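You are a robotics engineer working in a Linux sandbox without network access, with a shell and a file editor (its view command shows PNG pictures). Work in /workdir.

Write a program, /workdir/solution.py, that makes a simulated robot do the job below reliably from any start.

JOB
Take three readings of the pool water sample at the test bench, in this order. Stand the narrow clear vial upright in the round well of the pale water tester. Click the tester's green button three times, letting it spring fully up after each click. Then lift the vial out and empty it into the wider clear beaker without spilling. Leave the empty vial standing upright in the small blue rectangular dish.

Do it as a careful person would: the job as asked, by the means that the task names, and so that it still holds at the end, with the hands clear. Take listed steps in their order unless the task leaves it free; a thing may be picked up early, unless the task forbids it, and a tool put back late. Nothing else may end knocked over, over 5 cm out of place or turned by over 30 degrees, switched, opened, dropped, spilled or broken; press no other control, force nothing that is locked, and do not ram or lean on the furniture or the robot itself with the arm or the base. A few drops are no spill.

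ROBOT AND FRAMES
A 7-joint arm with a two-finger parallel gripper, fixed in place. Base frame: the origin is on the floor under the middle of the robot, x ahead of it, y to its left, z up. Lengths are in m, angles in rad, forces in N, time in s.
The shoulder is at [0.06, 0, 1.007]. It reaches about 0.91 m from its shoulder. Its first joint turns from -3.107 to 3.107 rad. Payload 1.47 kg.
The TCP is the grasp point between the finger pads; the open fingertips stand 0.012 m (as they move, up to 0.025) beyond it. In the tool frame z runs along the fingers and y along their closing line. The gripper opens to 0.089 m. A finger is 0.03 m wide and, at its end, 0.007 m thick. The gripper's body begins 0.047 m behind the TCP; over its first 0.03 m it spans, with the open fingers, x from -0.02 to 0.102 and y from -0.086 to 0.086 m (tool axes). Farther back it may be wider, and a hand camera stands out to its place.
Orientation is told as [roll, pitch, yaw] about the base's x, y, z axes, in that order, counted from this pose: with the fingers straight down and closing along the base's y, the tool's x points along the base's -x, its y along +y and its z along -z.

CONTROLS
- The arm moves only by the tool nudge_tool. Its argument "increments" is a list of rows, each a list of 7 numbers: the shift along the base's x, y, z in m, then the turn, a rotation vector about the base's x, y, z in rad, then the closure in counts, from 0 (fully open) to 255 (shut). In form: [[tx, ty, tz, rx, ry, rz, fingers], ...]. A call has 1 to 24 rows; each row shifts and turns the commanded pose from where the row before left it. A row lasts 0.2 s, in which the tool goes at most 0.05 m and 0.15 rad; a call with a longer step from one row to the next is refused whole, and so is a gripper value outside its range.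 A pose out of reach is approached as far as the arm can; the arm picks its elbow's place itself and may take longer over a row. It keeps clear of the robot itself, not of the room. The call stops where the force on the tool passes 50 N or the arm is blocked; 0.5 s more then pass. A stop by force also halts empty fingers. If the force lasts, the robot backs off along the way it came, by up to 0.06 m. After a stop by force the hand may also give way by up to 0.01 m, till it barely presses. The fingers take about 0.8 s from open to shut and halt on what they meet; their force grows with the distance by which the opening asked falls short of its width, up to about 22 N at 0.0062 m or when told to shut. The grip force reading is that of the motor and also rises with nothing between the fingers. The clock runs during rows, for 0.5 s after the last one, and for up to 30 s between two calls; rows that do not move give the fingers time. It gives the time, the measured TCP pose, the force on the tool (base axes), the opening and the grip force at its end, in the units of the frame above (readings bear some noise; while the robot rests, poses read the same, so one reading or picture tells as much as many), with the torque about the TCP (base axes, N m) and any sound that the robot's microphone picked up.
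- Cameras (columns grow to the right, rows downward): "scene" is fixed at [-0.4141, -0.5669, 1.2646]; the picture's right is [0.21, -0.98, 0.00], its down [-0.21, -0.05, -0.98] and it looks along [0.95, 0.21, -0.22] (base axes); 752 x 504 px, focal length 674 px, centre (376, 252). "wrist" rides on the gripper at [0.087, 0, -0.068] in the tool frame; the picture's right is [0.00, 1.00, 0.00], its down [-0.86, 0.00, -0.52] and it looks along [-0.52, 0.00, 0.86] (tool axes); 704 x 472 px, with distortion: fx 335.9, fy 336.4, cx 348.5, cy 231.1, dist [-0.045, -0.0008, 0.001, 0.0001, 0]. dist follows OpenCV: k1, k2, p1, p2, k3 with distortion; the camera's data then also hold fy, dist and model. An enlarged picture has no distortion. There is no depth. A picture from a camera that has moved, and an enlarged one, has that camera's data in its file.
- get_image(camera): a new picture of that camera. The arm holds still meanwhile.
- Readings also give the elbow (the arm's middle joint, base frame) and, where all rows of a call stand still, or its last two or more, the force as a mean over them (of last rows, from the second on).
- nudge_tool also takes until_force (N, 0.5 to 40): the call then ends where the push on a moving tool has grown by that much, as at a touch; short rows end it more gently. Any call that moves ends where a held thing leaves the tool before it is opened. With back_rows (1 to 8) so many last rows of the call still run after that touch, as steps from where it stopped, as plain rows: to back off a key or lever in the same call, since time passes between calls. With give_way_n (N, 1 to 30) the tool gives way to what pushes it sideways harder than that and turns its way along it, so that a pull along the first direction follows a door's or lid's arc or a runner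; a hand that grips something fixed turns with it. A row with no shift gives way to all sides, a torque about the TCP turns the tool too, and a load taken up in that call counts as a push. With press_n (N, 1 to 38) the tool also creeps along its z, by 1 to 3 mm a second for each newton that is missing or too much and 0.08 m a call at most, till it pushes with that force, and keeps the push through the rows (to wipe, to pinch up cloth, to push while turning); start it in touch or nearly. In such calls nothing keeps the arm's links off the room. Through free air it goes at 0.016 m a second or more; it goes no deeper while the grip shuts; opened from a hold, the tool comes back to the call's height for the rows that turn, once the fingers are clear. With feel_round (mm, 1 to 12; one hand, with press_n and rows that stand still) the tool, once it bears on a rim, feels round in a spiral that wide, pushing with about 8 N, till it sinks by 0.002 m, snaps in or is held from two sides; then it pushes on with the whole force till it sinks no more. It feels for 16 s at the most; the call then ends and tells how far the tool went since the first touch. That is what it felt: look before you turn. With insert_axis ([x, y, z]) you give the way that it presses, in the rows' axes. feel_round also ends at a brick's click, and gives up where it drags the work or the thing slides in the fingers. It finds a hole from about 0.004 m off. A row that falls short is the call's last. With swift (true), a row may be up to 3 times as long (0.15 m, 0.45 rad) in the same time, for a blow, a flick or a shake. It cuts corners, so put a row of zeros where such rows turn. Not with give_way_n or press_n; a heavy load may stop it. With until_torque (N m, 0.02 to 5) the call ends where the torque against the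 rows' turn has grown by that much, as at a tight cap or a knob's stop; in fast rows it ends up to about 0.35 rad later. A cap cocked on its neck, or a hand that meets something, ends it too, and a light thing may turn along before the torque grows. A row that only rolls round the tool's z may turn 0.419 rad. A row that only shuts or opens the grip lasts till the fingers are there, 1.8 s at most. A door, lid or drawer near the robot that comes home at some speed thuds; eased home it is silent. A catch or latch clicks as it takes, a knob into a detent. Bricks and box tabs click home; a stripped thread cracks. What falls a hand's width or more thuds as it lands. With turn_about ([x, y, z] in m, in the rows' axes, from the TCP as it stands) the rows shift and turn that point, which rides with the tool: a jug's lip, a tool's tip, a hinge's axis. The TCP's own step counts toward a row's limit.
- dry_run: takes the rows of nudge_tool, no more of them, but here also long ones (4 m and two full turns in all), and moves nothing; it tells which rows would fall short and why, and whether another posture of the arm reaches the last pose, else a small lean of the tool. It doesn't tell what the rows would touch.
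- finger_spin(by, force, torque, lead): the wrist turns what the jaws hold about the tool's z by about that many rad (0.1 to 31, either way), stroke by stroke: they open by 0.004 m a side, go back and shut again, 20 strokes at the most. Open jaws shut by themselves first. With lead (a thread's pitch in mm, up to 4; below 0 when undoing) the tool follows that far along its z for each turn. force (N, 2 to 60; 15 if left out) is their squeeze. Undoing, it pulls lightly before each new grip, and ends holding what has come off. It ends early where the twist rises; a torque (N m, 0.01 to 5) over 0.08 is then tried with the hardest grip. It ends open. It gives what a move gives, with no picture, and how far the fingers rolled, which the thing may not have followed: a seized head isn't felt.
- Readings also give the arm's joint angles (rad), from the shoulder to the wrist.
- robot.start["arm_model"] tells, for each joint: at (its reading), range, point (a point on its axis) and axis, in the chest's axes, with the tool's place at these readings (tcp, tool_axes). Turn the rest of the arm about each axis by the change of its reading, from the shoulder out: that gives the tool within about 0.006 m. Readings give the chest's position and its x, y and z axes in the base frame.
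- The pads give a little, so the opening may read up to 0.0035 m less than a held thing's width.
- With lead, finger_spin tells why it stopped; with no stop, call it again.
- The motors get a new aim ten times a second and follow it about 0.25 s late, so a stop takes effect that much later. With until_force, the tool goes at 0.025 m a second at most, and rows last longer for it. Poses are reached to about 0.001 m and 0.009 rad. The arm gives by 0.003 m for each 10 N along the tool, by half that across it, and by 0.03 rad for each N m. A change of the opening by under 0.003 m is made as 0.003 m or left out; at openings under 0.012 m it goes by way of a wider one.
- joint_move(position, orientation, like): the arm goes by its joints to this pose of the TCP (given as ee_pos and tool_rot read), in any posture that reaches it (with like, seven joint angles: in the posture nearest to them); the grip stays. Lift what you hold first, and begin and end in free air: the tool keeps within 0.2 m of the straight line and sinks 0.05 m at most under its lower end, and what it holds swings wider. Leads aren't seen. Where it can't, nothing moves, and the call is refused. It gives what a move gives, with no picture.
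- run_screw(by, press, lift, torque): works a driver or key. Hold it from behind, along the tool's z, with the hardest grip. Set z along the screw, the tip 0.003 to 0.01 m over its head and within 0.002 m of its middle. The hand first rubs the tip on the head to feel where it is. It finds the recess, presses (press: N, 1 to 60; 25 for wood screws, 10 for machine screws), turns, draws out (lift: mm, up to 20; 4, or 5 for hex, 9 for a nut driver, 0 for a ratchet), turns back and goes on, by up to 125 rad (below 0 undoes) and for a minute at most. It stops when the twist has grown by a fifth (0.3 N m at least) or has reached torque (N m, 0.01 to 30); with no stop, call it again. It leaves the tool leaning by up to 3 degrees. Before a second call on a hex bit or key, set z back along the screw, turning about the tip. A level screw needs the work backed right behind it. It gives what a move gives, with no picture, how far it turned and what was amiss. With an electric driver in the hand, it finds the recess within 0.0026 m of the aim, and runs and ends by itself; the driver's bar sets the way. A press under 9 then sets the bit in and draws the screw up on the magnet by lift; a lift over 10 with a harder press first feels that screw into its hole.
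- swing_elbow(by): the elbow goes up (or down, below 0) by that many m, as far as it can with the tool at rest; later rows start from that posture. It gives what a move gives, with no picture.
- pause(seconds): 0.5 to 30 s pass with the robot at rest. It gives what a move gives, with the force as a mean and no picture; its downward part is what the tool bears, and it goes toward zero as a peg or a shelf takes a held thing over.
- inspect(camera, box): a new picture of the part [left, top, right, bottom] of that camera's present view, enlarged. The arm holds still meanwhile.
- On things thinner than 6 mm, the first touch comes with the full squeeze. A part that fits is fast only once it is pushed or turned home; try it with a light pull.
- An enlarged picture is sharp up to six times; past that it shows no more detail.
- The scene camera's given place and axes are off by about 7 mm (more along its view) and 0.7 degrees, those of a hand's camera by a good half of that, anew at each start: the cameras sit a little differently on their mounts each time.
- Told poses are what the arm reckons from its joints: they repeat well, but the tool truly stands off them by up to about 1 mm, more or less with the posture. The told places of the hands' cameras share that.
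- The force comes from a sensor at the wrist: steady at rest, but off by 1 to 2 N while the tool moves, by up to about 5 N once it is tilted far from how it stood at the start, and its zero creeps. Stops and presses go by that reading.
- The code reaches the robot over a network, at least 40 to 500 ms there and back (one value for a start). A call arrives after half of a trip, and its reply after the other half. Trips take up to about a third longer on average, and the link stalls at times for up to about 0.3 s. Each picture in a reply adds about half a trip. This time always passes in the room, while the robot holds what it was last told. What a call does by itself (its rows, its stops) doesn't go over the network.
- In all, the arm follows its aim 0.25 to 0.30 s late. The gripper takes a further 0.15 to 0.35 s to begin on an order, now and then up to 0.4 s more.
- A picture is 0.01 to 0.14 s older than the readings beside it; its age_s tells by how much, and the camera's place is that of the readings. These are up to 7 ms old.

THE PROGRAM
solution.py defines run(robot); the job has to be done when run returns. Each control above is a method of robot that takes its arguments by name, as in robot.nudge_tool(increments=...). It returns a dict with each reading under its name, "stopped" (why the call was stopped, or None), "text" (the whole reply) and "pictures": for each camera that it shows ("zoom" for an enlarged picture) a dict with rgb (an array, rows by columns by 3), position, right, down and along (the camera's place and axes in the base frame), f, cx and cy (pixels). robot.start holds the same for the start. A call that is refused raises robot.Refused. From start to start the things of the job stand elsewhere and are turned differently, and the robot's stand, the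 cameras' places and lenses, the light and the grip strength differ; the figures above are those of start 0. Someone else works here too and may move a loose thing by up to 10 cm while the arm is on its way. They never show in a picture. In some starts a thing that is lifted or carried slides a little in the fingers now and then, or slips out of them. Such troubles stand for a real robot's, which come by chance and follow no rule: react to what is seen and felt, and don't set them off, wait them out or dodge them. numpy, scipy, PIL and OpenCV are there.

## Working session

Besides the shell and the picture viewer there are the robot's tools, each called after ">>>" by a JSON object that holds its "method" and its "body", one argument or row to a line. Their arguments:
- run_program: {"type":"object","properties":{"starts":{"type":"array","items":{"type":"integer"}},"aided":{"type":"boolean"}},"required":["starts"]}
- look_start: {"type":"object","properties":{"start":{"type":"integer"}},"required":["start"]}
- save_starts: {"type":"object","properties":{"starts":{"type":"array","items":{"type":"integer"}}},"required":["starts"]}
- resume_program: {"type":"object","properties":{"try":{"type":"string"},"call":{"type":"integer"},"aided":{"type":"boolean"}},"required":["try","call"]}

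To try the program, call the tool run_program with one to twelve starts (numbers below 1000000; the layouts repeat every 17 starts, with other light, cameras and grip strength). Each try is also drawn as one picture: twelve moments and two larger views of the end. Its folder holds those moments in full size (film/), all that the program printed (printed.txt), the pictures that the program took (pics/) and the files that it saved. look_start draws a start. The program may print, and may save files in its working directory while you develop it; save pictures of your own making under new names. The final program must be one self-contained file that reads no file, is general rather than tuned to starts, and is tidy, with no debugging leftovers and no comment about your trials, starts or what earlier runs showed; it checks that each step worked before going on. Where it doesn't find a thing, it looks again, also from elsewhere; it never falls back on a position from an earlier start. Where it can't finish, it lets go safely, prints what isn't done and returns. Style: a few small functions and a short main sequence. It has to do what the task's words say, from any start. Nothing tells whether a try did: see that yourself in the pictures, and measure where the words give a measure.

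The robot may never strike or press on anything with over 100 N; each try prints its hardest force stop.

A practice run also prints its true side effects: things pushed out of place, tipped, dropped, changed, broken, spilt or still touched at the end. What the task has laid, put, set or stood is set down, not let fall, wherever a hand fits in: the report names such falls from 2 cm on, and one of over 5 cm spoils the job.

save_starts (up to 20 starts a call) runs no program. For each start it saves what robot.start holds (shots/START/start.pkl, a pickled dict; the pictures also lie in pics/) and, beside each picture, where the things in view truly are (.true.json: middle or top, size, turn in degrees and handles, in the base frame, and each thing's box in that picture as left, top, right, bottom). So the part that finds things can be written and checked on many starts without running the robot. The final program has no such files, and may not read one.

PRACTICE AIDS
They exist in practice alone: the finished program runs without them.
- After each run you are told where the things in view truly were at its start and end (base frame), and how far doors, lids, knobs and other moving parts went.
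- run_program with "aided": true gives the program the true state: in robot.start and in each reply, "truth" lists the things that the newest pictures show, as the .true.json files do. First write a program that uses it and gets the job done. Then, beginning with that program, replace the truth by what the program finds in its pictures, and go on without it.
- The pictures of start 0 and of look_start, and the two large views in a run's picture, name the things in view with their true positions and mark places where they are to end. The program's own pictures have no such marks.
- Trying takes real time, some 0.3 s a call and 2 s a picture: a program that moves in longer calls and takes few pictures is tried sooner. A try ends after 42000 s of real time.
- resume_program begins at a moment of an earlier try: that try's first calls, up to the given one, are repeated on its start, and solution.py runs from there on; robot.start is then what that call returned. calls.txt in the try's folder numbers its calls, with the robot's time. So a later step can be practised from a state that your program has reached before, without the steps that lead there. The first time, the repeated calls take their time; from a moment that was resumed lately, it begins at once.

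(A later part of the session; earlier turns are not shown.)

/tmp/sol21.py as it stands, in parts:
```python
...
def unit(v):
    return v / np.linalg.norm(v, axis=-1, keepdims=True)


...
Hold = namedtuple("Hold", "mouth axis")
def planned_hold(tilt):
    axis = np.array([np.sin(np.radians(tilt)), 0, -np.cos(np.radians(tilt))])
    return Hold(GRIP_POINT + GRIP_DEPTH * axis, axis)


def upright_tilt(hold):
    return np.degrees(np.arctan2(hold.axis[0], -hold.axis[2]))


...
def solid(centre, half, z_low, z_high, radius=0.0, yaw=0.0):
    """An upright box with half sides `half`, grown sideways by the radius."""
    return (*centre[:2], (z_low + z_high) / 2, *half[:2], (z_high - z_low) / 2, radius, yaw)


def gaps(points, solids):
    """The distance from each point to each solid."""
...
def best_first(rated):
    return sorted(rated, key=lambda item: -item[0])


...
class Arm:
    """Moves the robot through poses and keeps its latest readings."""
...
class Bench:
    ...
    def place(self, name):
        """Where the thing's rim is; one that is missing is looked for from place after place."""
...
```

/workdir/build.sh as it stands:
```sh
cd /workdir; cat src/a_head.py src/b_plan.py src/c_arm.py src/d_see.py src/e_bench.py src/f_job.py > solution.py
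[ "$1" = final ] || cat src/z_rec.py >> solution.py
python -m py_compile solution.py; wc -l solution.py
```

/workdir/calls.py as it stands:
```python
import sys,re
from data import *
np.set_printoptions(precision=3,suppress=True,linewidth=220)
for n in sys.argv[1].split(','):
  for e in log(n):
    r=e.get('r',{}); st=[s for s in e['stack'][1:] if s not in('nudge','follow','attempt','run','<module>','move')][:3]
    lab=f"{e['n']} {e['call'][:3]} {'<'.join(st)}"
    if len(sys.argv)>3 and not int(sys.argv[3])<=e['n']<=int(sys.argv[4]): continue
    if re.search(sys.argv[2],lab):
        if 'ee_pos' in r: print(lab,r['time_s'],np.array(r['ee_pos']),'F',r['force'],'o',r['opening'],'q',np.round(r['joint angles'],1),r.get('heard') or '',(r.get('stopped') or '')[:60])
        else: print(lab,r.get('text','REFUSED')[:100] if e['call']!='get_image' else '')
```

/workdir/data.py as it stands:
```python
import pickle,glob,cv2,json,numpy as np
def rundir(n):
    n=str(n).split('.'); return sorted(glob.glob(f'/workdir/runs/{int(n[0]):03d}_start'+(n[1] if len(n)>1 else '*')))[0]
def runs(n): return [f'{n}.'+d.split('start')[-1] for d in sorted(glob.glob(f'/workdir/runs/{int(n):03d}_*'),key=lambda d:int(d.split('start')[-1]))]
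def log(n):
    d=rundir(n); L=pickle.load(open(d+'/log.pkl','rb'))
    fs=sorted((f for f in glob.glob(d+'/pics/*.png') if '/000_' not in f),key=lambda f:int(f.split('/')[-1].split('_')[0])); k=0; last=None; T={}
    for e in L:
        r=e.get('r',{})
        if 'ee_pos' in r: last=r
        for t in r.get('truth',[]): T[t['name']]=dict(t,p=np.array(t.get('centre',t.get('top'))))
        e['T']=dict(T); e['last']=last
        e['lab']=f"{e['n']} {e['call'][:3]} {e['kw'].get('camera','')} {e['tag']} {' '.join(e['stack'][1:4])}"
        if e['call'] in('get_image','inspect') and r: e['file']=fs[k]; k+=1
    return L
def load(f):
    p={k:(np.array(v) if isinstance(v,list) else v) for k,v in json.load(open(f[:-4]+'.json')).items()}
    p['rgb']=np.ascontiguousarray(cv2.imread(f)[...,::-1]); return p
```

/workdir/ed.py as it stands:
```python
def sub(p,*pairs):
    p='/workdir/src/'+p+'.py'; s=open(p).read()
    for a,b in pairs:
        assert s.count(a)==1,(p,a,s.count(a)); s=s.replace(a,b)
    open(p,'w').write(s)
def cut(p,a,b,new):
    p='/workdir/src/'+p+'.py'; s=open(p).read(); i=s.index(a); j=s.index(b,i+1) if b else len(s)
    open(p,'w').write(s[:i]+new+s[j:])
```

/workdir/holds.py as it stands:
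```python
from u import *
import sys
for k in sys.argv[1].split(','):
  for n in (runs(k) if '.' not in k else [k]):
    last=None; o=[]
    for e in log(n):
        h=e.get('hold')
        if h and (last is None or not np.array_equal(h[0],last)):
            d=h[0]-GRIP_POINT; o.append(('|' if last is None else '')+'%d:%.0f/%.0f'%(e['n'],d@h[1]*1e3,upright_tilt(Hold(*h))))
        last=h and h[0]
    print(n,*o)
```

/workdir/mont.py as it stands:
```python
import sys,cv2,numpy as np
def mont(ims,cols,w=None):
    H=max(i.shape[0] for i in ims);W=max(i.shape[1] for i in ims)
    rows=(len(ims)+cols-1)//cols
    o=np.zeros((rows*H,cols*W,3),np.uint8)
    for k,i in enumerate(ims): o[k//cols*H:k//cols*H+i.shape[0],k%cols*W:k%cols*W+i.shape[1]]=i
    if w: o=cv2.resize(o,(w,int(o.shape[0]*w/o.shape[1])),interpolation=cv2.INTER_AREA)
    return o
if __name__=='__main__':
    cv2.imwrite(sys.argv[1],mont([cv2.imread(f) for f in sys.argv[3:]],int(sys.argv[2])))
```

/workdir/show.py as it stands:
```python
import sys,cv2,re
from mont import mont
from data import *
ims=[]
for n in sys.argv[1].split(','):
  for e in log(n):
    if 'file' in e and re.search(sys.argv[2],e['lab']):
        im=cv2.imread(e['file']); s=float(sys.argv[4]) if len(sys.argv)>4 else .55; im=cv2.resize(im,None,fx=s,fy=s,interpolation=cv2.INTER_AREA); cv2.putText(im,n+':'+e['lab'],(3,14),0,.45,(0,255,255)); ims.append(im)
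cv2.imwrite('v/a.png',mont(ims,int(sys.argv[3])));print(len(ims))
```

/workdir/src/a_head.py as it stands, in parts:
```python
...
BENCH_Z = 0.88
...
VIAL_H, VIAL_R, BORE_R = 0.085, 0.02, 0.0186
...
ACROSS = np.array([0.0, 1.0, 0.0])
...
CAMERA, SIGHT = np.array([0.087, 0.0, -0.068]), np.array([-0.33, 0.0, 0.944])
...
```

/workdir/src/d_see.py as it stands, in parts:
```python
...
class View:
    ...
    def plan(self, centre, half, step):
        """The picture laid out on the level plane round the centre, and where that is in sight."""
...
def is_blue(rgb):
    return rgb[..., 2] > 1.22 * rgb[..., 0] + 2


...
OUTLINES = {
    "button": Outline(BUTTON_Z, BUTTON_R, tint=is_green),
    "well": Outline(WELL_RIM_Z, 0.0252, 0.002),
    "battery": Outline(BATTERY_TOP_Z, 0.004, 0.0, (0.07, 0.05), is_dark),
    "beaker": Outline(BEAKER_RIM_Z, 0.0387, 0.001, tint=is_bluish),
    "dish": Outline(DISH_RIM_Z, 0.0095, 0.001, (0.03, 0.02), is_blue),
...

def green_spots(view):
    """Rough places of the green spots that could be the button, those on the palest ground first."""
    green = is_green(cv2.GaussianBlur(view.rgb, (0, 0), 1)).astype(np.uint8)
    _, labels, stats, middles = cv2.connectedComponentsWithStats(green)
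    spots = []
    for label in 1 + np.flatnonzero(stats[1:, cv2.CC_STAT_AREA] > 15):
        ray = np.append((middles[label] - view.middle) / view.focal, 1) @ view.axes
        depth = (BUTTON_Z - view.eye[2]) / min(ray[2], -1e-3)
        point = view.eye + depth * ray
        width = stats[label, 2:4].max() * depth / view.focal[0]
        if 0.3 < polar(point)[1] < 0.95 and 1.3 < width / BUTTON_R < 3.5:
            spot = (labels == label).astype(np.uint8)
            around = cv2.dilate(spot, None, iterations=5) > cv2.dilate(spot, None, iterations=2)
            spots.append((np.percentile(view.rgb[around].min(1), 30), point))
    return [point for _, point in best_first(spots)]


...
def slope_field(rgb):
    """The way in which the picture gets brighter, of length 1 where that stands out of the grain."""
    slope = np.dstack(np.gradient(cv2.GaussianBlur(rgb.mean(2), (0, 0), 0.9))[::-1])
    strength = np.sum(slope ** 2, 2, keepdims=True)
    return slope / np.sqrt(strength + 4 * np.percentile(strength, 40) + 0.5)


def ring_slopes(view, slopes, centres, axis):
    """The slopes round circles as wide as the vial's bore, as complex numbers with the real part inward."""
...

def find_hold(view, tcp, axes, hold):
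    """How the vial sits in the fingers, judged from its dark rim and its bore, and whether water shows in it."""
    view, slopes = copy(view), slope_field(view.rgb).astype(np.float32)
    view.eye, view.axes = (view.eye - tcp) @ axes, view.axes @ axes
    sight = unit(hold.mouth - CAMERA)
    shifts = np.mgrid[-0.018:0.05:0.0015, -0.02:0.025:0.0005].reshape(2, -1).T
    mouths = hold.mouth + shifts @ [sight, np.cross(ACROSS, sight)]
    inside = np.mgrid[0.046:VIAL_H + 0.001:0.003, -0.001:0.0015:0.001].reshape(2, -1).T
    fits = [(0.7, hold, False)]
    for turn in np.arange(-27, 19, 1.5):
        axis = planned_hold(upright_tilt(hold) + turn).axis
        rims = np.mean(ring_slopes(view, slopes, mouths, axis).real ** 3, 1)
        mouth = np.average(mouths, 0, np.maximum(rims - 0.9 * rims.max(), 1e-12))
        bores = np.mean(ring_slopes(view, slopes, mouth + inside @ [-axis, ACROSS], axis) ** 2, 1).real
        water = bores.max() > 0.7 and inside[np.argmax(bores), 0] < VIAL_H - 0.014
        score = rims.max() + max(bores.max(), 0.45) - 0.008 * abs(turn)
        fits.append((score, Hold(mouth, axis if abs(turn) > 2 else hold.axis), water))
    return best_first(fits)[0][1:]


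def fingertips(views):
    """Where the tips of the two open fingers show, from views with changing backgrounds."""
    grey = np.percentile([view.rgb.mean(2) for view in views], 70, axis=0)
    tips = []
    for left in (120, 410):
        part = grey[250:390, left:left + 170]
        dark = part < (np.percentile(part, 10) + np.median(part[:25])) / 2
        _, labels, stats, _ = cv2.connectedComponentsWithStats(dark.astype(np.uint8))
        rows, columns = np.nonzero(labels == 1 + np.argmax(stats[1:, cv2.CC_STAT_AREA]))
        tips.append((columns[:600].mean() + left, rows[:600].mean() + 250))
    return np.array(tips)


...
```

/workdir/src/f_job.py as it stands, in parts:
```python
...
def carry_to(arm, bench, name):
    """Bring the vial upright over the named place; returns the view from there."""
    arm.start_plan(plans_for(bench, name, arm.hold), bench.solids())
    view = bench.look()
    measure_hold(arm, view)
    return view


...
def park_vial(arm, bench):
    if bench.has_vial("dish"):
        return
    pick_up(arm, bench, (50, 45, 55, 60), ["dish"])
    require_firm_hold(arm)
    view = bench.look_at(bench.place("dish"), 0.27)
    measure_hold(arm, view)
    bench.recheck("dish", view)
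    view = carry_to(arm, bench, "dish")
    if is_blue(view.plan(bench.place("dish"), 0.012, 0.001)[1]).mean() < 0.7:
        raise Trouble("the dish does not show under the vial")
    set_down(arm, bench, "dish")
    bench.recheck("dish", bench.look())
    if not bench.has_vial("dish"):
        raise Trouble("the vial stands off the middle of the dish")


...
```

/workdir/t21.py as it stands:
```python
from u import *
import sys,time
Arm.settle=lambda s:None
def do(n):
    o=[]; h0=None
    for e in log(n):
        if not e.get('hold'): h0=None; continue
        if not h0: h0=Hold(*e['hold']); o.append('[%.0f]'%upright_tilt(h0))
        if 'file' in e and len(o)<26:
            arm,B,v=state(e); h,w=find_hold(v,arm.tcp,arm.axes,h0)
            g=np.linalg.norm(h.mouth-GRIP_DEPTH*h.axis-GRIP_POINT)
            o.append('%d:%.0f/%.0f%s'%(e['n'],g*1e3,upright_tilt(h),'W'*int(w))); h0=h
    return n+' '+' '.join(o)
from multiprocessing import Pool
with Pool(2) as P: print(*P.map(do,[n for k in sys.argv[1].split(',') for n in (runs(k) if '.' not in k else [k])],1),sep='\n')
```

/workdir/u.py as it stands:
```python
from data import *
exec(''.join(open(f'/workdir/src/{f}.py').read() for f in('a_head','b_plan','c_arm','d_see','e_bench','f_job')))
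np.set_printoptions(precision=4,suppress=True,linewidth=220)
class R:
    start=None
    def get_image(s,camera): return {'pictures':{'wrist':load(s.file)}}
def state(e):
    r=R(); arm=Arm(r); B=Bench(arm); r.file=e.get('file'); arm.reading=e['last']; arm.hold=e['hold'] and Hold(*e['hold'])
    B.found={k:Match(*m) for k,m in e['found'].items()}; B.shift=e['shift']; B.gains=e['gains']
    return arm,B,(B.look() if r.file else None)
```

View /workdir/v/a.png

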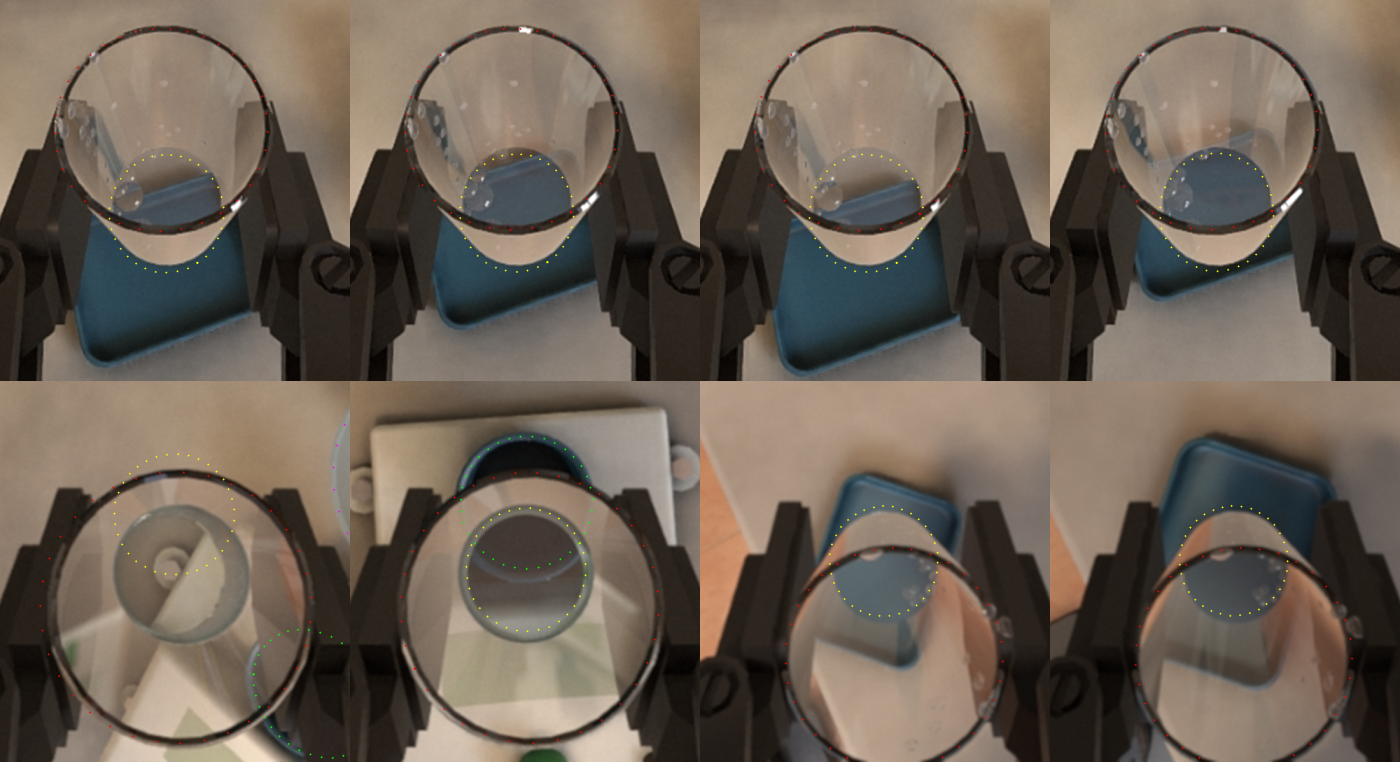

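```bash
cd /workdir && export OMP_NUM_THREADS=1 && cat > t24.py <<'E'
from u import *
Arm.settle=lambda s:None
for k in ('27','21','17','16'):
  o=[]
  for n in runs(k):
    for e in log(n):
        if 'file' in e and 'carry_to park' in e['lab']:
            arm,B,v=state(e); _,p,yaw=B.found['dish']; O=OUTLINES['dish']
            def sc(p):
                g,rgb,seen=v.plan(p,.06,.001); gap=gaps(g,[solid(p,O.half,0,1,O.radius,yaw)])[...,0]; b=is_blue(rgb)
                return b[gap==0].mean(), b[(gap>.006)&(gap<.02)].mean()
            a,b=sc(p); R=[[sc(p+r*np.array([np.cos(t),np.sin(t),0])) for t in np.arange(0,6.28,.785)] for r in (.02,.03,.05,.08)]
            o.append('%s %.2f %.2f %s'%(n,a,b,''.join(str(sum(x>.15 and y<.04 for x,y in r)) for r in R)))
  print(*o,sep=' | ')
E
python t24.py
```

```text
27.170 0.47 0.01 3100 | 27.171 0.42 0.19 0000 | 27.172 0.44 0.00 4100 | 27.173 0.63 0.01 2000 | 27.174 0.40 0.04 3000 | 27.175 0.37 0.02 5100 | 27.176 0.53 0.00 1000 | 27.177 0.40 0.00 7000 | 27.183 0.70 0.06 0000 | 27.183 0.64 0.03 0000 | 27.183 0.72 0.14 0000 | 27.183 0.64 0.03 0000 | 27.183 0.58 0.04 0000 | 27.183 0.64 0.03 0000 | 27.183 0.54 0.05 0000
21.134 0.44 0.05 4000 | 21.157 0.39 0.00 6000 | 21.162 0.57 0.09 0000 | 21.169 0.37 0.02 2200
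17.154 0.54 0.01 0000 | 17.156 0.47 0.00 6100 | 17.159 0.42 0.04 4000 | 17.163 0.40 0.00 4200 | 17.164 0.44 0.05 1000 | 17.165 0.38 0.02 5100 | 17.166 0.53 0.02 1100 | 17.167 0.40 0.00 6200 | 17.168 0.40 0.00 8300 | 17.169 0.40 0.00 3200 | 17.169 0.41 0.01 3000
16.153 0.42 0.00 5100 | 16.155 0.41 0.00 6200 | 16.157 0.42 0.01 6000 | 16.158 0.41 0.00 5100 | 16.160 0.50 0.05 0000 | 16.161 0.40 0.14 2000
```

```bash
cd /workdir && export OMP_NUM_THREADS=1 && cat > t24.py <<'E'
from u import *
Arm.settle=lambda s:None
D=[]
for k in ('27','21','17','16','18','10','12'):
  for n in runs(k):
    for e in log(n):
        if 'file' in e and 'carry_to park' in e['lab']:
            arm,B,v=state(e); _,p,yaw=B.found['dish']; O=OUTLINES['dish']
            def sc(p):
                g,rgb,seen=v.plan(p,.06,.001); gap=gaps(g,[solid(p,O.half,0,1,O.radius,yaw)])[...,0]; o=[]
                for b in (is_blue(rgb), rgb[...,2]>1.2*rgb[...,0]+8):
                    o+=[b[gap==0].mean(), b[(gap>.006)&(gap<.02)].mean()]
                return o
            D.append([[sc(p+r*np.array([np.cos(t),np.sin(t),0])) for t in np.arange(0,6.28,.785)[:8]] for r in (0,.02,.03,.05,.08)])
D=np.array(D); print(D.shape)
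for j in (0,2):
    a,b=D[...,j],D[...,j+1]; print(np.sort(a[:,0,0])[:4],np.sort(b[:,0,0])[-4:],np.sort((a-b)[:,0,0])[:4])
    for name,ok in (('a>.25',a>.25),('a-b>.15',a-b>.15),('a-b>.2',a-b>.2),('a-2b>.1',a-2*b>.1)): print(j,name,ok.mean((0,2)))
E
python t24.py
```

```text
(55, 5, 8, 4)
[0.3359 0.3701 0.3743 0.3829] [0.1266 0.1378 0.1402 0.192 ] [0.2239 0.2605 0.3131 0.3359]
0 a>.25 [1.     1.     0.7114 0.0705 0.0455]
0 a-b>.15 [1.     0.9295 0.5705 0.0068 0.0227]
0 a-b>.2 [1.     0.8682 0.3795 0.0045 0.0136]
0 a-2b>.1 [0.9818 0.8227 0.3682 0.     0.0068]
[0.3063 0.3307 0.3359 0.3551] [0.0537 0.0618 0.079  0.1444] [0.2483 0.3058 0.3063 0.3108]
2 a>.25 [1.     0.9909 0.6273 0.0318 0.0273]
2 a-b>.15 [1.     0.9705 0.5727 0.0023 0.0114]
2 a-b>.2 [1.     0.8977 0.3727 0.0023 0.0068]
2 a-2b>.1 [1.     0.8455 0.3955 0.     0.0023]
```

```bash
cd /workdir && export OMP_NUM_THREADS=1 && python - <<'E'
from ed import *
sub('f_job',('''    view = carry_to(arm, bench, "dish")
    if is_blue(view.plan(bench.place("dish"), 0.012, 0.001)[1]).mean() < 0.7:
''','''    if not shows_dish(carry_to(arm, bench, "dish"), bench.found["dish"]):
'''))
sub('d_see',('''def green_spots(view):''','''def shows_dish(view, dish):
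    """Whether the dish's place, though partly hidden, is bluer than the bench round it."""
    outline = OUTLINES["dish"]
    grid, rgb, _ = view.plan(dish.point, 0.06, 0.001)
    gap = gaps(grid, [solid(dish.point, outline.half, BENCH_Z, 1, outline.radius, dish.yaw)])[..., 0]
    return is_blue(rgb[gap == 0]).mean() > is_blue(rgb[(gap > 0.006) & (gap < 0.02)]).mean() + 0.15


def green_spots(view):'''))
cut('d_see','def find_hold','def fingertips','''def fit_rim(view, slopes, mouths, axis):
    """How well the best of the mouths shows a dark rim round a brighter inside, and that mouth."""
    scores = np.mean(ring_slopes(view, slopes, mouths, axis).real ** 3, 1)
    return scores.max(), np.average(mouths, 0, np.maximum(scores - 0.9 * scores.max(), 1e-12))


def fit_bore(view, slopes, mouth, axis):
    """How well a circle, the water's edge or the floor's, shows down the bore, and its depth."""
    places = np.mgrid[0.046:VIAL_H + 0.001:0.003, -0.0015:0.002:0.00075].reshape(2, -1).T
    scores = np.mean(ring_slopes(view, slopes, mouth + places @ [-axis, ACROSS], axis) ** 2, 1).real
    return scores.max(), places[np.argmax(scores), 0]


def find_hold(view, tcp, axes, hold):
    """How the vial sits in the fingers, judged from its rim and its bore, and whether water shows in it."""
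    view, slopes = copy(view), slope_field(view.rgb).astype(np.float32)
    view.eye, view.axes = (view.eye - tcp) @ axes, view.axes @ axes
    sight = unit(hold.mouth - CAMERA)
    shifts = np.mgrid[-0.018:0.05:0.0015, -0.02:0.025:0.0005].reshape(2, -1).T
    mouths = hold.mouth + shifts @ [sight, np.cross(ACROSS, sight)]
    aside = max(np.outer(np.linspace(-0.0016, 0.0016, 9), ACROSS),
                key=lambda shift: fit_rim(view, slopes, mouths + shift, hold.axis)[0])
    fits = [(0.7, hold, False)]
    for turn in np.arange(-27, 19, 1.5):
        axis = planned_hold(upright_tilt(hold) + turn).axis
        rim, mouth = fit_rim(view, slopes, mouths + aside, axis)
        bore, depth = fit_bore(view, slopes, mouth, axis)
        fitted = Hold(mouth - aside, axis if abs(turn) > 2 else hold.axis)
        fits.append((rim + max(bore, 0.45) - 0.008 * abs(turn), fitted, bore > 0.7 and depth < VIAL_H - 0.014))
    return best_first(fits)[0][1:]


''')
E
time python t21.py 27,18.157,18.162,17.169
```

```text
27.170 [50] 43:0/50W 47:1/50 51:1/50 [50] 85:1/50W 90:1/50W 98:1/50 102:1/50 106:1/50 111:1/50
27.171 [40] 43:3/40W 47:3/40W 51:2/40 [45] 85:2/45 90:2/45W 98:2/45 103:2/45 107:1/45 111:1/45
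27.172 [40] 44:2/40W 49:2/40 53:2/40 [50] 87:1/50W 93:1/50W 101:1/50 106:0/50 110:1/50 114:1/50
27.173 [40] 43:2/40W 47:2/40 51:3/40 [55] 85:2/55W 90:1/55 98:2/55 102:1/55 106:2/55 110:2/55
27.174 [40] 44:2/40W 48:2/40 52:2/40 [50] 86:2/50 92:2/50W 100:2/50 105:2/50 109:2/50 113:2/50
27.175 [40] 43:1/40W 48:1/40 52:1/40 [45] 86:1/45 91:1/45W 96:1/45W 100:1/45W [45] 118:1/45W 123:1/45W 131:1/45 135:2/45 139:3/45 143:3/45
27.176 [50] 43:1/50W 47:1/50 52:1/50 [45] 86:1/45W 91:1/45 99:4/45 103:4/45 107:5/36 111:5/36
27.177 [40] 43:1/40W 47:0/40 51:0/40 [45] 85:1/45 91:1/45W 99:1/45 103:1/45 107:0/45 111:1/45
27.183 [40] 43:2/40W 47:2/40 51:2/40 [60] 85:2/60 90:2/60 98:2/60 103:2/60 107:2/60 112:2/60 116:2/60 121:1/60 125:2/60 131:2/60 135:2/60 140:2/60 144:2/60 149:2/60 153:2/60 158:1/60 162:2/60 166:2/60
18.157 [40] 44:3/40W 47:3/40W 50:3/40W 54:3/40 59:3/40 [50] 93:3/50W 96:3/50W 99:3/50W 104:3/50W 112:4/50 117:1/46 121:4/46 125:2/42 [45] 145:3/45 148:3/45 151:36/45 155:21/23 [50] 174:3/50 177:2/50 180:3/50 185:3/50 189:2/50 [50]
18.162 [40] 44:3/40W 47:3/40W 51:3/40W 55:3/40 59:3/40 [45] 93:1/45 96:2/45 99:2/45 104:7/40 111:6/40W 119:6/40 124:10/40 128:7/36 132:7/36
17.169 [40] 43:3/40W 47:3/40W 52:2/40 [45] 86:1/45 91:1/45 99:2/42 103:8/42 107:3/36 111:5/33 [45] 129:1/45 133:1/45 137:1/45 141:1/45
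real	1m50.536s
user	3m0.779s
sys	0m33.856s
```

```bash
cd /workdir && sh build.sh
```

```text
1019 solution.py
```

>>> {"method": "run_program", "body": {
  "starts": [178,179,180,181,182,184,185,186,200]
}}

```text
start 178: the program ran to its end; ended at 208 s after 119 calls; force stops 0; side effects: none; picture: runs/028_start178/film.png
truly, at the start (base frame, m): sample vial middle [-0.009, 0.546, 0.923], turned -45.0 degrees; water tester's well top [0.18, 0.595, 0.895], turned 0.0 degrees; test button middle [0.18, 0.485, 0.925], slid to -0.0 (shut 0.0, open 0.004); pool sample beaker middle [0.07, 0.772, 0.925], turned -162.0 degrees; reagent dish middle [0.46, 0.388, 0.885], turned 73.0 degrees
truly, at the end (base frame, m): sample vial middle [0.459, 0.384, 0.927], turned -97.0 degrees; water tester's well top [0.18, 0.595, 0.895], turned 0.0 degrees; test button middle [0.18, 0.485, 0.925], slid to -0.0 (shut 0.0, open 0.004); pool sample beaker middle [0.07, 0.772, 0.925], turned -162.0 degrees; reagent dish middle [0.46, 0.388, 0.885], turned 73.0 degrees; golf trolley battery middle [0.54, 0.575, 0.945], turned 0.0 degrees
truly, parts that move: test button slides from 0 (shut) to 4 (open) mm: -0 at the start, -0 to 4 on the way, -0 at the end; unions drawer slides from 0 (shut) to 121 (open) mm: 0 at the start, 0 to 0 on the way, 0 at the end; caps drawer slides from 0 (shut) to 121 (open) mm: 0 at the start, 0 to 0 on the way, 0 at the end; corks drawer slides from 0 (shut) to 121 (open) mm: 0 at the start, 0 to 0 on the way, 0 at the end; keys drawer slides from 0 (shut) to 121 (open) mm: 0 at the start, 0 to 0 on the way, 0 at the end; can press lever turns from 0 (shut) to 80 (open) degrees: -0 at the start, -0 to -0 on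 the way, -0 at the end; hooks drawer slides from 0 (shut) to 121 (open) mm: 0 at the start, 0 to 0 on the way, 0 at the end; pins drawer slides from 0 (shut) to 121 (open) mm: 0 at the start, 0 to 0 on the way, 0 at the end
119 Done.

start 179: the program ran to its end; ended at 210 s after 119 calls; force stops 0; side effects: none; picture: runs/028_start179/film.png
truly, at the start (base frame, m): sample vial middle [0.542, 0.114, 0.923], turned -5.0 degrees; water tester's well top [0.76, 0.223, 0.895], turned -45.0 degrees; test button middle [0.682, 0.145, 0.925], slid to -0.0 (shut 0.0, open 0.004); pool sample beaker middle [0.498, 0.213, 0.925], turned 31.0 degrees; reagent dish middle [0.8, -0.142, 0.885], turned 149.0 degrees
truly, at the end (base frame, m): sample vial middle [0.799, -0.142, 0.927], turned -71.0 degrees; water tester's well top [0.76, 0.223, 0.895], turned -45.0 degrees; test button middle [0.682, 0.145, 0.925], slid to -0.0 (shut 0.0, open 0.004); pool sample beaker middle [0.498, 0.213, 0.925], turned 31.0 degrees; reagent dish middle [0.8, -0.142, 0.885], turned 149.0 degrees
truly, parts that move: test button slides from 0 (shut) to 4 (open) mm: -0 at the start, -0 to 4 on the way, -0 at the end; can press lever turns from 0 (shut) to 80 (open) degrees: -0 at the start, -0 to -0 on the way, -0 at the end
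119 Done.

start 180: the program ran to its end; ended at 202 s after 120 calls; force stops 0; side effects: none; picture: runs/028_start180/film.png
truly, at the start (base frame, m): sample vial middle [0.728, 0.363, 0.923], turned -92.0 degrees; water tester's well top [0.689, 0.152, 0.895], turned -45.0 degrees; test button middle [0.612, 0.074, 0.925], slid to -0.0 (shut 0.0, open 0.004); pool sample beaker middle [0.516, 0.474, 0.925], turned 90.0 degrees; reagent dish middle [0.887, 0.061, 0.885], turned 153.0 degrees
truly, at the end (base frame, m): sample vial middle [0.884, 0.062, 0.927], turned -128.0 degrees; water tester's well top [0.689, 0.152, 0.895], turned -45.0 degrees; test button middle [0.612, 0.074, 0.925], slid to -0.0 (shut 0.0, open 0.004); pool sample beaker middle [0.516, 0.474, 0.925], turned 90.0 degrees; reagent dish middle [0.887, 0.061, 0.885], turned 153.0 degrees; unions drawer middle [0.719, 0.408, 1.264], slid to 0.0 (shut 0.0, open 0.121)
truly, parts that move: test button slides from 0 (shut) to 4 (open) mm: -0 at the start, -0 to 4 on the way, -0 at the end; unions drawer slides from 0 (shut) to 121 (open) mm: 0 at the start, 0 to 0 on the way, 0 at the end; caps drawer slides from 0 (shut) to 121 (open) mm: 0 at the start, 0 to 0 on the way, 0 at the end; corks drawer slides from 0 (shut) to 121 (open) mm: 0 at the start, 0 to 0 on the way, 0 at the end; keys drawer slides from 0 (shut) to 121 (open) mm: 0 at the start, 0 to 0 on the way, 0 at the end; can press lever turns from 0 (shut) to 80 (open) degrees: -0 at the start, -0 to -0 on the way, -0 at the end; pins drawer slides from 0 (shut) to 121 (open) mm: 0 at the start, 0 to 0 on the way, 0 at the end; bulbs drawer slides from 0 (shut) to 121 (open) mm: 0 at the start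, 0 to 0 on the way, 0 at the end
120 Done.

start 181: the program ran to its end; ended at 224 s after 118 calls; force stops 0; side effects: none; picture: runs/028_start181/film.png
truly, at the start (base frame, m): sample vial middle [0.56, 0.347, 0.923], turned 110.0 degrees; water tester's well top [0.595, 0.12, 0.895], turned -90.0 degrees; test button middle [0.485, 0.12, 0.925], slid to -0.0 (shut 0.0, open 0.004); pool sample beaker middle [0.718, 0.225, 0.925], turned 1.0 degrees; reagent dish middle [0.411, 0.125, 0.885], turned -130.0 degrees
truly, at the end (base frame, m): sample vial middle [0.413, 0.124, 0.927], turned 4.0 degrees; water tester's well top [0.595, 0.12, 0.895], turned -90.0 degrees; test button middle [0.485, 0.12, 0.925], slid to -0.0 (shut 0.0, open 0.004); pool sample beaker middle [0.718, 0.225, 0.925], turned 1.0 degrees; reagent dish middle [0.411, 0.125, 0.885], turned -130.0 degrees; unions drawer middle [0.797, 0.28, 1.264], slid to 0.0 (shut 0.0, open 0.121); caps drawer middle [0.797, 0.28, 1.364], slid to 0.0 (shut 0.0, open 0.121); corks drawer middle [0.797, 0.44, 1.264], slid to 0.0 (shut 0.0, open 0.121); pH reducer bottle middle [0.791, -0.007, 1.47], turned -90.0 degrees
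truly, parts that move: test button slides from 0 (shut) to 4 (open) mm: -0 at the start, -0 to 4 on the way, -0 at the end; unions drawer slides from 0 (shut) to 121 (open) mm: 0 at the start, 0 to 0 on the way, 0 at the end; caps drawer slides from 0 (shut) to 121 (open) mm: 0 at the start, 0 to 0 on the way, 0 at the end; corks drawer slides from 0 (shut) to 121 (open) mm: 0 at the start, 0 to 0 on the way, 0 at the end; keys drawer slides from 0 (shut) to 121 (open) mm: 0 at the start, 0 to 0 on the way, 0 at the end; can press lever turns from 0 (shut) to 80 (open) degrees: -0 at the start, -0 to -0 on the way, -0 at the end
118 Done.

start 182: the program ran to its end; ended at 514 s after 452 calls; force stops 0; side effects: vial tipped; spilled 25 ml or g; vial was dropped, not set down; something was spilt; picture: runs/028_start182/film.png
truly, at the start (base frame, m): sample vial middle [0.164, 0.747, 0.923], turned 8.0 degrees; water tester's well top [0.336, 0.647, 0.895], turned -45.0 degrees; test button middle [0.258, 0.569, 0.925], slid to -0.0 (shut 0.0, open 0.004); pool sample beaker middle [0.192, 0.865, 0.925], turned 8.0 degrees; reagent dish middle [0.404, 0.697, 0.885], turned 173.0 degrees
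truly, at the end (base frame, m): sample vial middle [0.583, 0.444, 0.9], turned 148.0 degrees; water tester's well top [0.336, 0.647, 0.895], turned -45.0 degrees; test button middle [0.258, 0.569, 0.925], slid to -0.0 (shut 0.0, open 0.004); pool sample beaker middle [0.192, 0.865, 0.925], turned 8.0 degrees; reagent dish middle [0.404, 0.697, 0.885], turned 173.0 degrees
truly, parts that move: test button slides from 0 (shut) to 4 (open) mm: -0 at the start, -0 to 4 on the way, -0 at the end; reagent drawer slides from 0 (shut) to 361 (open) mm: 0 at the start, 0 to 0 on the way, 0 at the end; unions drawer slides from 0 (shut) to 121 (open) mm: 0 at the start, 0 to 0 on the way, 0 at the end; caps drawer slides from 0 (shut) to 121 (open) mm: 0 at the start, 0 to 0 on the way, 0 at the end; corks drawer slides from 0 (shut) to 121 (open) mm: 0 at the start, 0 to 0 on the way, 0 at the end; keys drawer slides from 0 (shut) to 121 (open) mm: 0 at the start, 0 to 0 on the way, 0 at the end; can press lever turns from 0 (shut) to 80 (open) degrees: -0 at the start, -0 to -0 on the way, -0 at the end; washer drawer slides from 0 (shut) to 361 (open) mm: 0 at the start, 0 to 0 on the way, 0 at the end
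88 empty_vial: the arm stopped: stopped in row 6: the held thing left the tool; the commanded
142 empty_vial: the vial is nowhere to be seen
193 empty_vial: the vial is nowhere to be seen
244 empty_vial: the vial is nowhere to be seen
295 empty_vial: the vial is nowhere to be seen
346 empty_vial: the vial is nowhere to be seen
398 empty_vial: the vial is nowhere to be seen
450 empty_vial: the vial is nowhere to be seen
452 Not done: empty_vial, park_vial

start 184: the program ran to its end; ended at 209 s after 120 calls; force stops 0; side effects: none; picture: runs/028_start184/film.png
truly, at the start (base frame, m): sample vial middle [0.163, 0.553, 0.923], turned 179.0 degrees; water tester's well top [0.477, 0.435, 0.895], turned -45.0 degrees; test button middle [0.4, 0.357, 0.925], slid to -0.0 (shut 0.0, open 0.004); pool sample beaker middle [0.39, 0.691, 0.925], turned 144.0 degrees; reagent dish middle [0.557, 0.291, 0.885], turned 37.0 degrees
truly, at the end (base frame, m): sample vial middle [0.555, 0.291, 0.927], turned 141.0 degrees; water tester's well top [0.477, 0.435, 0.895], turned -45.0 degrees; test button middle [0.4, 0.357, 0.925], slid to -0.0 (shut 0.0, open 0.004); pool sample beaker middle [0.39, 0.691, 0.925], turned 144.0 degrees; reagent dish middle [0.557, 0.291, 0.885], turned 37.0 degrees; golf trolley battery middle [0.724, 0.172, 0.945], turned -45.0 degrees
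truly, parts that move: test button slides from 0 (shut) to 4 (open) mm: -0 at the start, -0 to 4 on the way, -0 at the end; unions drawer slides from 0 (shut) to 121 (open) mm: 0 at the start, 0 to 0 on the way, 0 at the end; caps drawer slides from 0 (shut) to 121 (open) mm: 0 at the start, 0 to 0 on the way, 0 at the end; corks drawer slides from 0 (shut) to 121 (open) mm: 0 at the start, 0 to 0 on the way, 0 at the end; keys drawer slides from 0 (shut) to 121 (open) mm: 0 at the start, 0 to 0 on the way, 0 at the end; pins drawer slides from 0 (shut) to 121 (open) mm: 0 at the start, 0 to 0 on the way, 0 at the end; can press lever turns from 0 (shut) to 80 (open) degrees: -0 at the start, -0 to -0 on the way, -0 at the end; bulbs drawer slides from 0 (shut) to 121 (open) mm: 0 at the start, 0 to 0 on the way, 0 at the end
120 Done.

start 185: the program ran to its end; ended at 227 s after 119 calls; force stops 0; side effects: none; picture: runs/028_start185/film.png
truly, at the start (base frame, m): sample vial middle [0.426, 0.256, 0.923], turned 36.0 degrees; water tester's well top [0.595, 0.32, 0.895], turned -90.0 degrees; test button middle [0.485, 0.32, 0.925], slid to -0.0 (shut 0.0, open 0.004); pool sample beaker middle [0.357, 0.53, 0.925], turned 148.0 degrees; reagent dish middle [0.316, 0.182, 0.885], turned -116.0 degrees
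truly, at the end (base frame, m): sample vial middle [0.316, 0.181, 0.927], turned 159.0 degrees; water tester's well top [0.595, 0.32, 0.895], turned -90.0 degrees; test button middle [0.485, 0.32, 0.925], slid to -0.0 (shut 0.0, open 0.004); pool sample beaker middle [0.357, 0.53, 0.925], turned 148.0 degrees; reagent dish middle [0.316, 0.182, 0.885], turned -116.0 degrees; golf trolley battery middle [0.519, -0.04, 0.945], turned -90.0 degrees; unions drawer middle [0.797, 0.48, 1.264], slid to 0.0 (shut 0.0, open 0.121)
truly, parts that move: test button slides from 0 (shut) to 4 (open) mm: -0 at the start, -0 to 4 on the way, -0 at the end; reagent drawer slides from 0 (shut) to 361 (open) mm: 0 at the start, 0 to 0 on the way, 0 at the end; unions drawer slides from 0 (shut) to 121 (open) mm: 0 at the start, 0 to 0 on the way, 0 at the end; socket switch turns from -7 (shut) to 7 (open) degrees: -7 at the start, -7 to -7 on the way, -7 at the end; caps drawer slides from 0 (shut) to 121 (open) mm: 0 at the start, 0 to 0 on the way, 0 at the end; washer drawer slides from 0 (shut) to 361 (open) mm: 0 at the start, 0 to 0 on the way, 0 at the end
119 Done.

start 186: the program ran to its end; ended at 244 s after 118 calls; force stops 0; side effects: none; picture: runs/028_start186/film.png
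truly, at the start (base frame, m): sample vial middle [0.143, 0.546, 0.923], turned 59.0 degrees; water tester's well top [0.336, 0.718, 0.895], turned -45.0 degrees; test button middle [0.258, 0.64, 0.925], slid to -0.0 (shut 0.0, open 0.004); pool sample beaker middle [0.089, 0.782, 0.925], turned 15.0 degrees; reagent dish middle [0.261, 0.484, 0.885], turned -123.0 degrees
truly, at the end (base frame, m): sample vial middle [0.258, 0.486, 0.927], turned -29.0 degrees; water tester's well top [0.336, 0.718, 0.895], turned -45.0 degrees; test button middle [0.258, 0.64, 0.925], slid to -0.0 (shut 0.0, open 0.004); pool sample beaker middle [0.089, 0.782, 0.925], turned 15.0 degrees; reagent dish middle [0.261, 0.484, 0.885], turned -123.0 degrees; golf trolley battery middle [0.558, 0.431, 0.945], turned -45.0 degrees
truly, parts that move: test button slides from 0 (shut) to 4 (open) mm: -0 at the start, -0 to 4 on the way, -0 at the end; reagent drawer slides from 0 (shut) to 361 (open) mm: 0 at the start, 0 to 0 on the way, 0 at the end; unions drawer slides from 0 (shut) to 121 (open) mm: 0 at the start, 0 to 0 on the way, 0 at the end; socket switch turns from -7 (shut) to 7 (open) degrees: -7 at the start, -7 to -7 on the way, -7 at the end; caps drawer slides from 0 (shut) to 121 (open) mm: 0 at the start, 0 to 0 on the way, 0 at the end; can press lever turns from 0 (shut) to 80 (open) degrees: -0 at the start, -0 to -0 on the way, -0 at the end
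118 Done.

start 200: the program ran to its end; ended at 230 s after 120 calls; force stops 0; side effects: none; picture: runs/028_start200/film.png
truly, at the start (base frame, m): sample vial middle [0.667, -0.354, 0.923], turned -135.0 degrees; water tester's well top [0.364, -0.548, 0.895], turned -135.0 degrees; test button middle [0.287, -0.47, 0.925], slid to -0.0 (shut 0.0, open 0.004); pool sample beaker middle [0.579, -0.629, 0.925], turned 98.0 degrees; reagent dish middle [0.085, -0.816, 0.885], turned -124.0 degrees
truly, at the end (base frame, m): sample vial middle [0.083, -0.813, 0.927], turned 165.0 degrees; water tester's well top [0.364, -0.548, 0.895], turned -135.0 degrees; test button middle [0.287, -0.47, 0.925], slid to -0.0 (shut 0.0, open 0.004); pool sample beaker middle [0.579, -0.629, 0.925], turned 98.0 degrees; reagent dish middle [0.085, -0.816, 0.885], turned -124.0 degrees
truly, parts that move: test button slides from 0 (shut) to 4 (open) mm: -0 at the start, -0 to 4 on the way, -0 at the end; unions drawer slides from 0 (shut) to 121 (open) mm: 0 at the start, 0 to 0 on the way, 0 at the end; caps drawer slides from 0 (shut) to 121 (open) mm: 0 at the start, 0 to 0 on the way, 0 at the end; reagent drawer slides from 0 (shut) to 361 (open) mm: 0 at the start, 0 to 0 on the way, 0 at the end; corks drawer slides from 0 (shut) to 121 (open) mm: 0 at the start, 0 to 0 on the way, 0 at the end; keys drawer slides from 0 (shut) to 121 (open) mm: 0 at the start, 0 to 0 on the way, 0 at the end; can press lever turns from 0 (shut) to 80 (open) degrees: -0 at the start, -0 to -0 on the way, -0 at the end; pins drawer slides from 0 (shut) to 121 (open) mm: 0 at the start, 0 to 0 on the way, 0 at the end
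120 Done.
```

```bash
cd /workdir && export OMP_NUM_THREADS=1 && python calls.py 28.182 'nud|get' 78 93; python holds.py 28.182; python - <<'E'
from u import *
L=log('28.182')
print(np.cumsum(np.array(L[87]['kw']['increments'])[:8,:6],0)); print(L[87]['r']['text'][-330:])
for i in (82,83,84,85): print(i,L[i-1]['r'].get('grip_force'),L[i-1]['r'].get('mean force'))
E
python show.py 28.182 '^(7[5-9]|8[0-9]|9[0-7]) ' 3 .55
```

```text
78 nud pick_up<empty_vial 119.4 [0.328 0.642 0.958] F [0.2, 0.0, 0.5] o 0.0676 q [ 1.6  0.5 -0.4  1.7 -1.   0.5  1.5]  
80 get pick_up<empty_vial<_run_code 
81 nud pick_up<empty_vial 122.5 [0.328 0.642 0.957] F [0.3, 0.1, 0.6] o 0.0676 q [ 1.6  0.5 -0.4  1.7 -1.   0.5  1.6]  
82 nud grip<pick_up<empty_vial 124.4 [0.328 0.642 0.957] F [0.5, 0.0, 0.6] o 0.0477 q [ 1.6  0.5 -0.4  1.7 -1.   0.5  1.6]  
83 nud grip<pick_up<empty_vial 126.2 [0.328 0.642 0.957] F [0.4, 0.1, 0.9] o 0.0403 q [ 1.6  0.5 -0.4  1.7 -1.   0.5  1.6]  
84 nud pick_up<empty_vial 130.2 [0.327 0.641 1.018] F [0.5, 0.0, 0.0] o 0.0403 q [ 1.6  0.4 -0.3  1.7 -0.9  0.6  1.4]  
86 get pick_up<empty_vial<_run_code 
88 nud start_plan<empty_vial 134.8 [0.307 0.71  1.058] F [0.7, 0.3, 0.4] o 0.0309 q [ 1.5  0.5 -0.2  1.5 -0.6  0.5  1. ]  stopped in row 6: the held thing left the tool; the commande
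89 nud grip<recover<_run_code 136.8 [0.307 0.71  1.058] F [0.8, 0.1, 0.5] o 0.0676 q [ 1.5  0.5 -0.2  1.5 -0.6  0.5  1. ]  
90 nud recover<_run_code<_run_module_as_main 138.0 [0.307 0.71  1.058] F [0.7, 0.1, 0.6] o 0.0676 q [ 1.5  0.5 -0.2  1.5 -0.6  0.5  1. ]  
92 get place<mouth_at<plans_for 
28.182 |42:49/40 45:50/40 49:50/40 53:50/40 |84:49/50 87:51/50
[[-0.      0.      0.0053  0.      0.     -0.    ]
 [-0.      0.      0.0199  0.      0.     -0.    ]
 [-0.      0.      0.042   0.      0.     -0.    ]
 [-0.004   0.0153  0.0496  0.0002 -0.      0.0544]
 [-0.0122  0.0428  0.045   0.0006 -0.0001  0.1517]
 [-0.0221  0.0719  0.0402  0.001  -0.      0.2548]
 [-0.0333  0.1009  0.0353  0.0014  0.      0.358 ]
 [-0.0451  0.1281  0.0307  0.0017  0.0001  0.4553]]
0.499, -0.232, 1.461, -0.641, 0.496, 0.991]
elbow: [0.0899, 0.1829, 1.2401]
joints allow a turn about the tool's z of: [2.443, -4.189]
chest position: [-0.0001, 0.0001, 1.007]
chest axes: [[1.0, 0.0, 0.0], [0.0, 1.0, 0.0], [0.0, 0.0, 1.0]]
stopped in row 6: the held thing left the tool; the commanded pose is now the measured one
82 0.1 [0.41, 0.08, 0.61]
83 24.6 [0.39, 0.06, 0.71]
84 24.4 None
85 24.3 [0.49, 0.1, -0.04]
5
```

View /workdir/v/a.png

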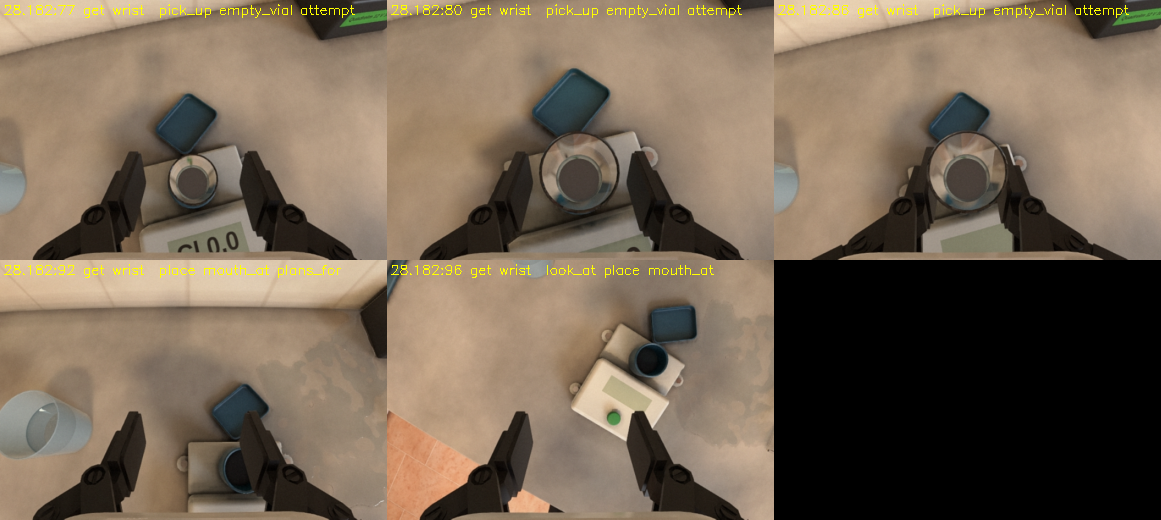

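```bash
cd /workdir && export OMP_NUM_THREADS=1 && python - <<'E'
from u import *
from collections import defaultdict
P=defaultdict(list); Z=[]
for k in (8,10,16,17,18,21,27,28):
  for n in runs(k):
    L=log(n); f=[e['found'] for e in L if 'found' in e]
    a=[x['vial'][1] for x in f if 'vial' in x]
    g=[e['r']['ee_pos'] for e in L if 'r' in e and abs(e['r'].get('opening',0)-.04)<.003]
    if a and g: P[int(n.split('.')[1])%17].append((n,a[0][:2],np.array(g[0][:2])))
    if k>=27:
        z=[0,0]; prev=None
        for e in L:
            if e['call']=='nudge_tool' and e.get('hold') and 'start_plan' in e['stack'] and 'park_vial' not in e['stack']:
                i=int('empty_vial' in e['stack']); z[i]=max(z[i],e['pose'][2]+np.cumsum(np.array(e['kw']['increments'])[:,2]).max())
        Z.append(z)
for l,v in sorted(P.items()):
    m=np.median([x[1] for x in v],0)
    for n,a,g in v:
        if np.linalg.norm(a-m)>.012 or np.linalg.norm(g-m)>.02: print(l,n,a-m,g-m)
print(np.round(Z,3).T)
E
```

```text
[[1.07  1.055 1.07  1.07  1.088 1.06  1.07  1.088 1.088 1.059 1.083 1.039 1.07  1.07  1.07  1.059 1.07  1.088]
 [1.07  1.088 1.129 1.09  1.06  1.059 1.127 1.089 1.059 1.07  1.09  1.086 1.089 1.067 1.129 1.129 1.089 1.059]]
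```

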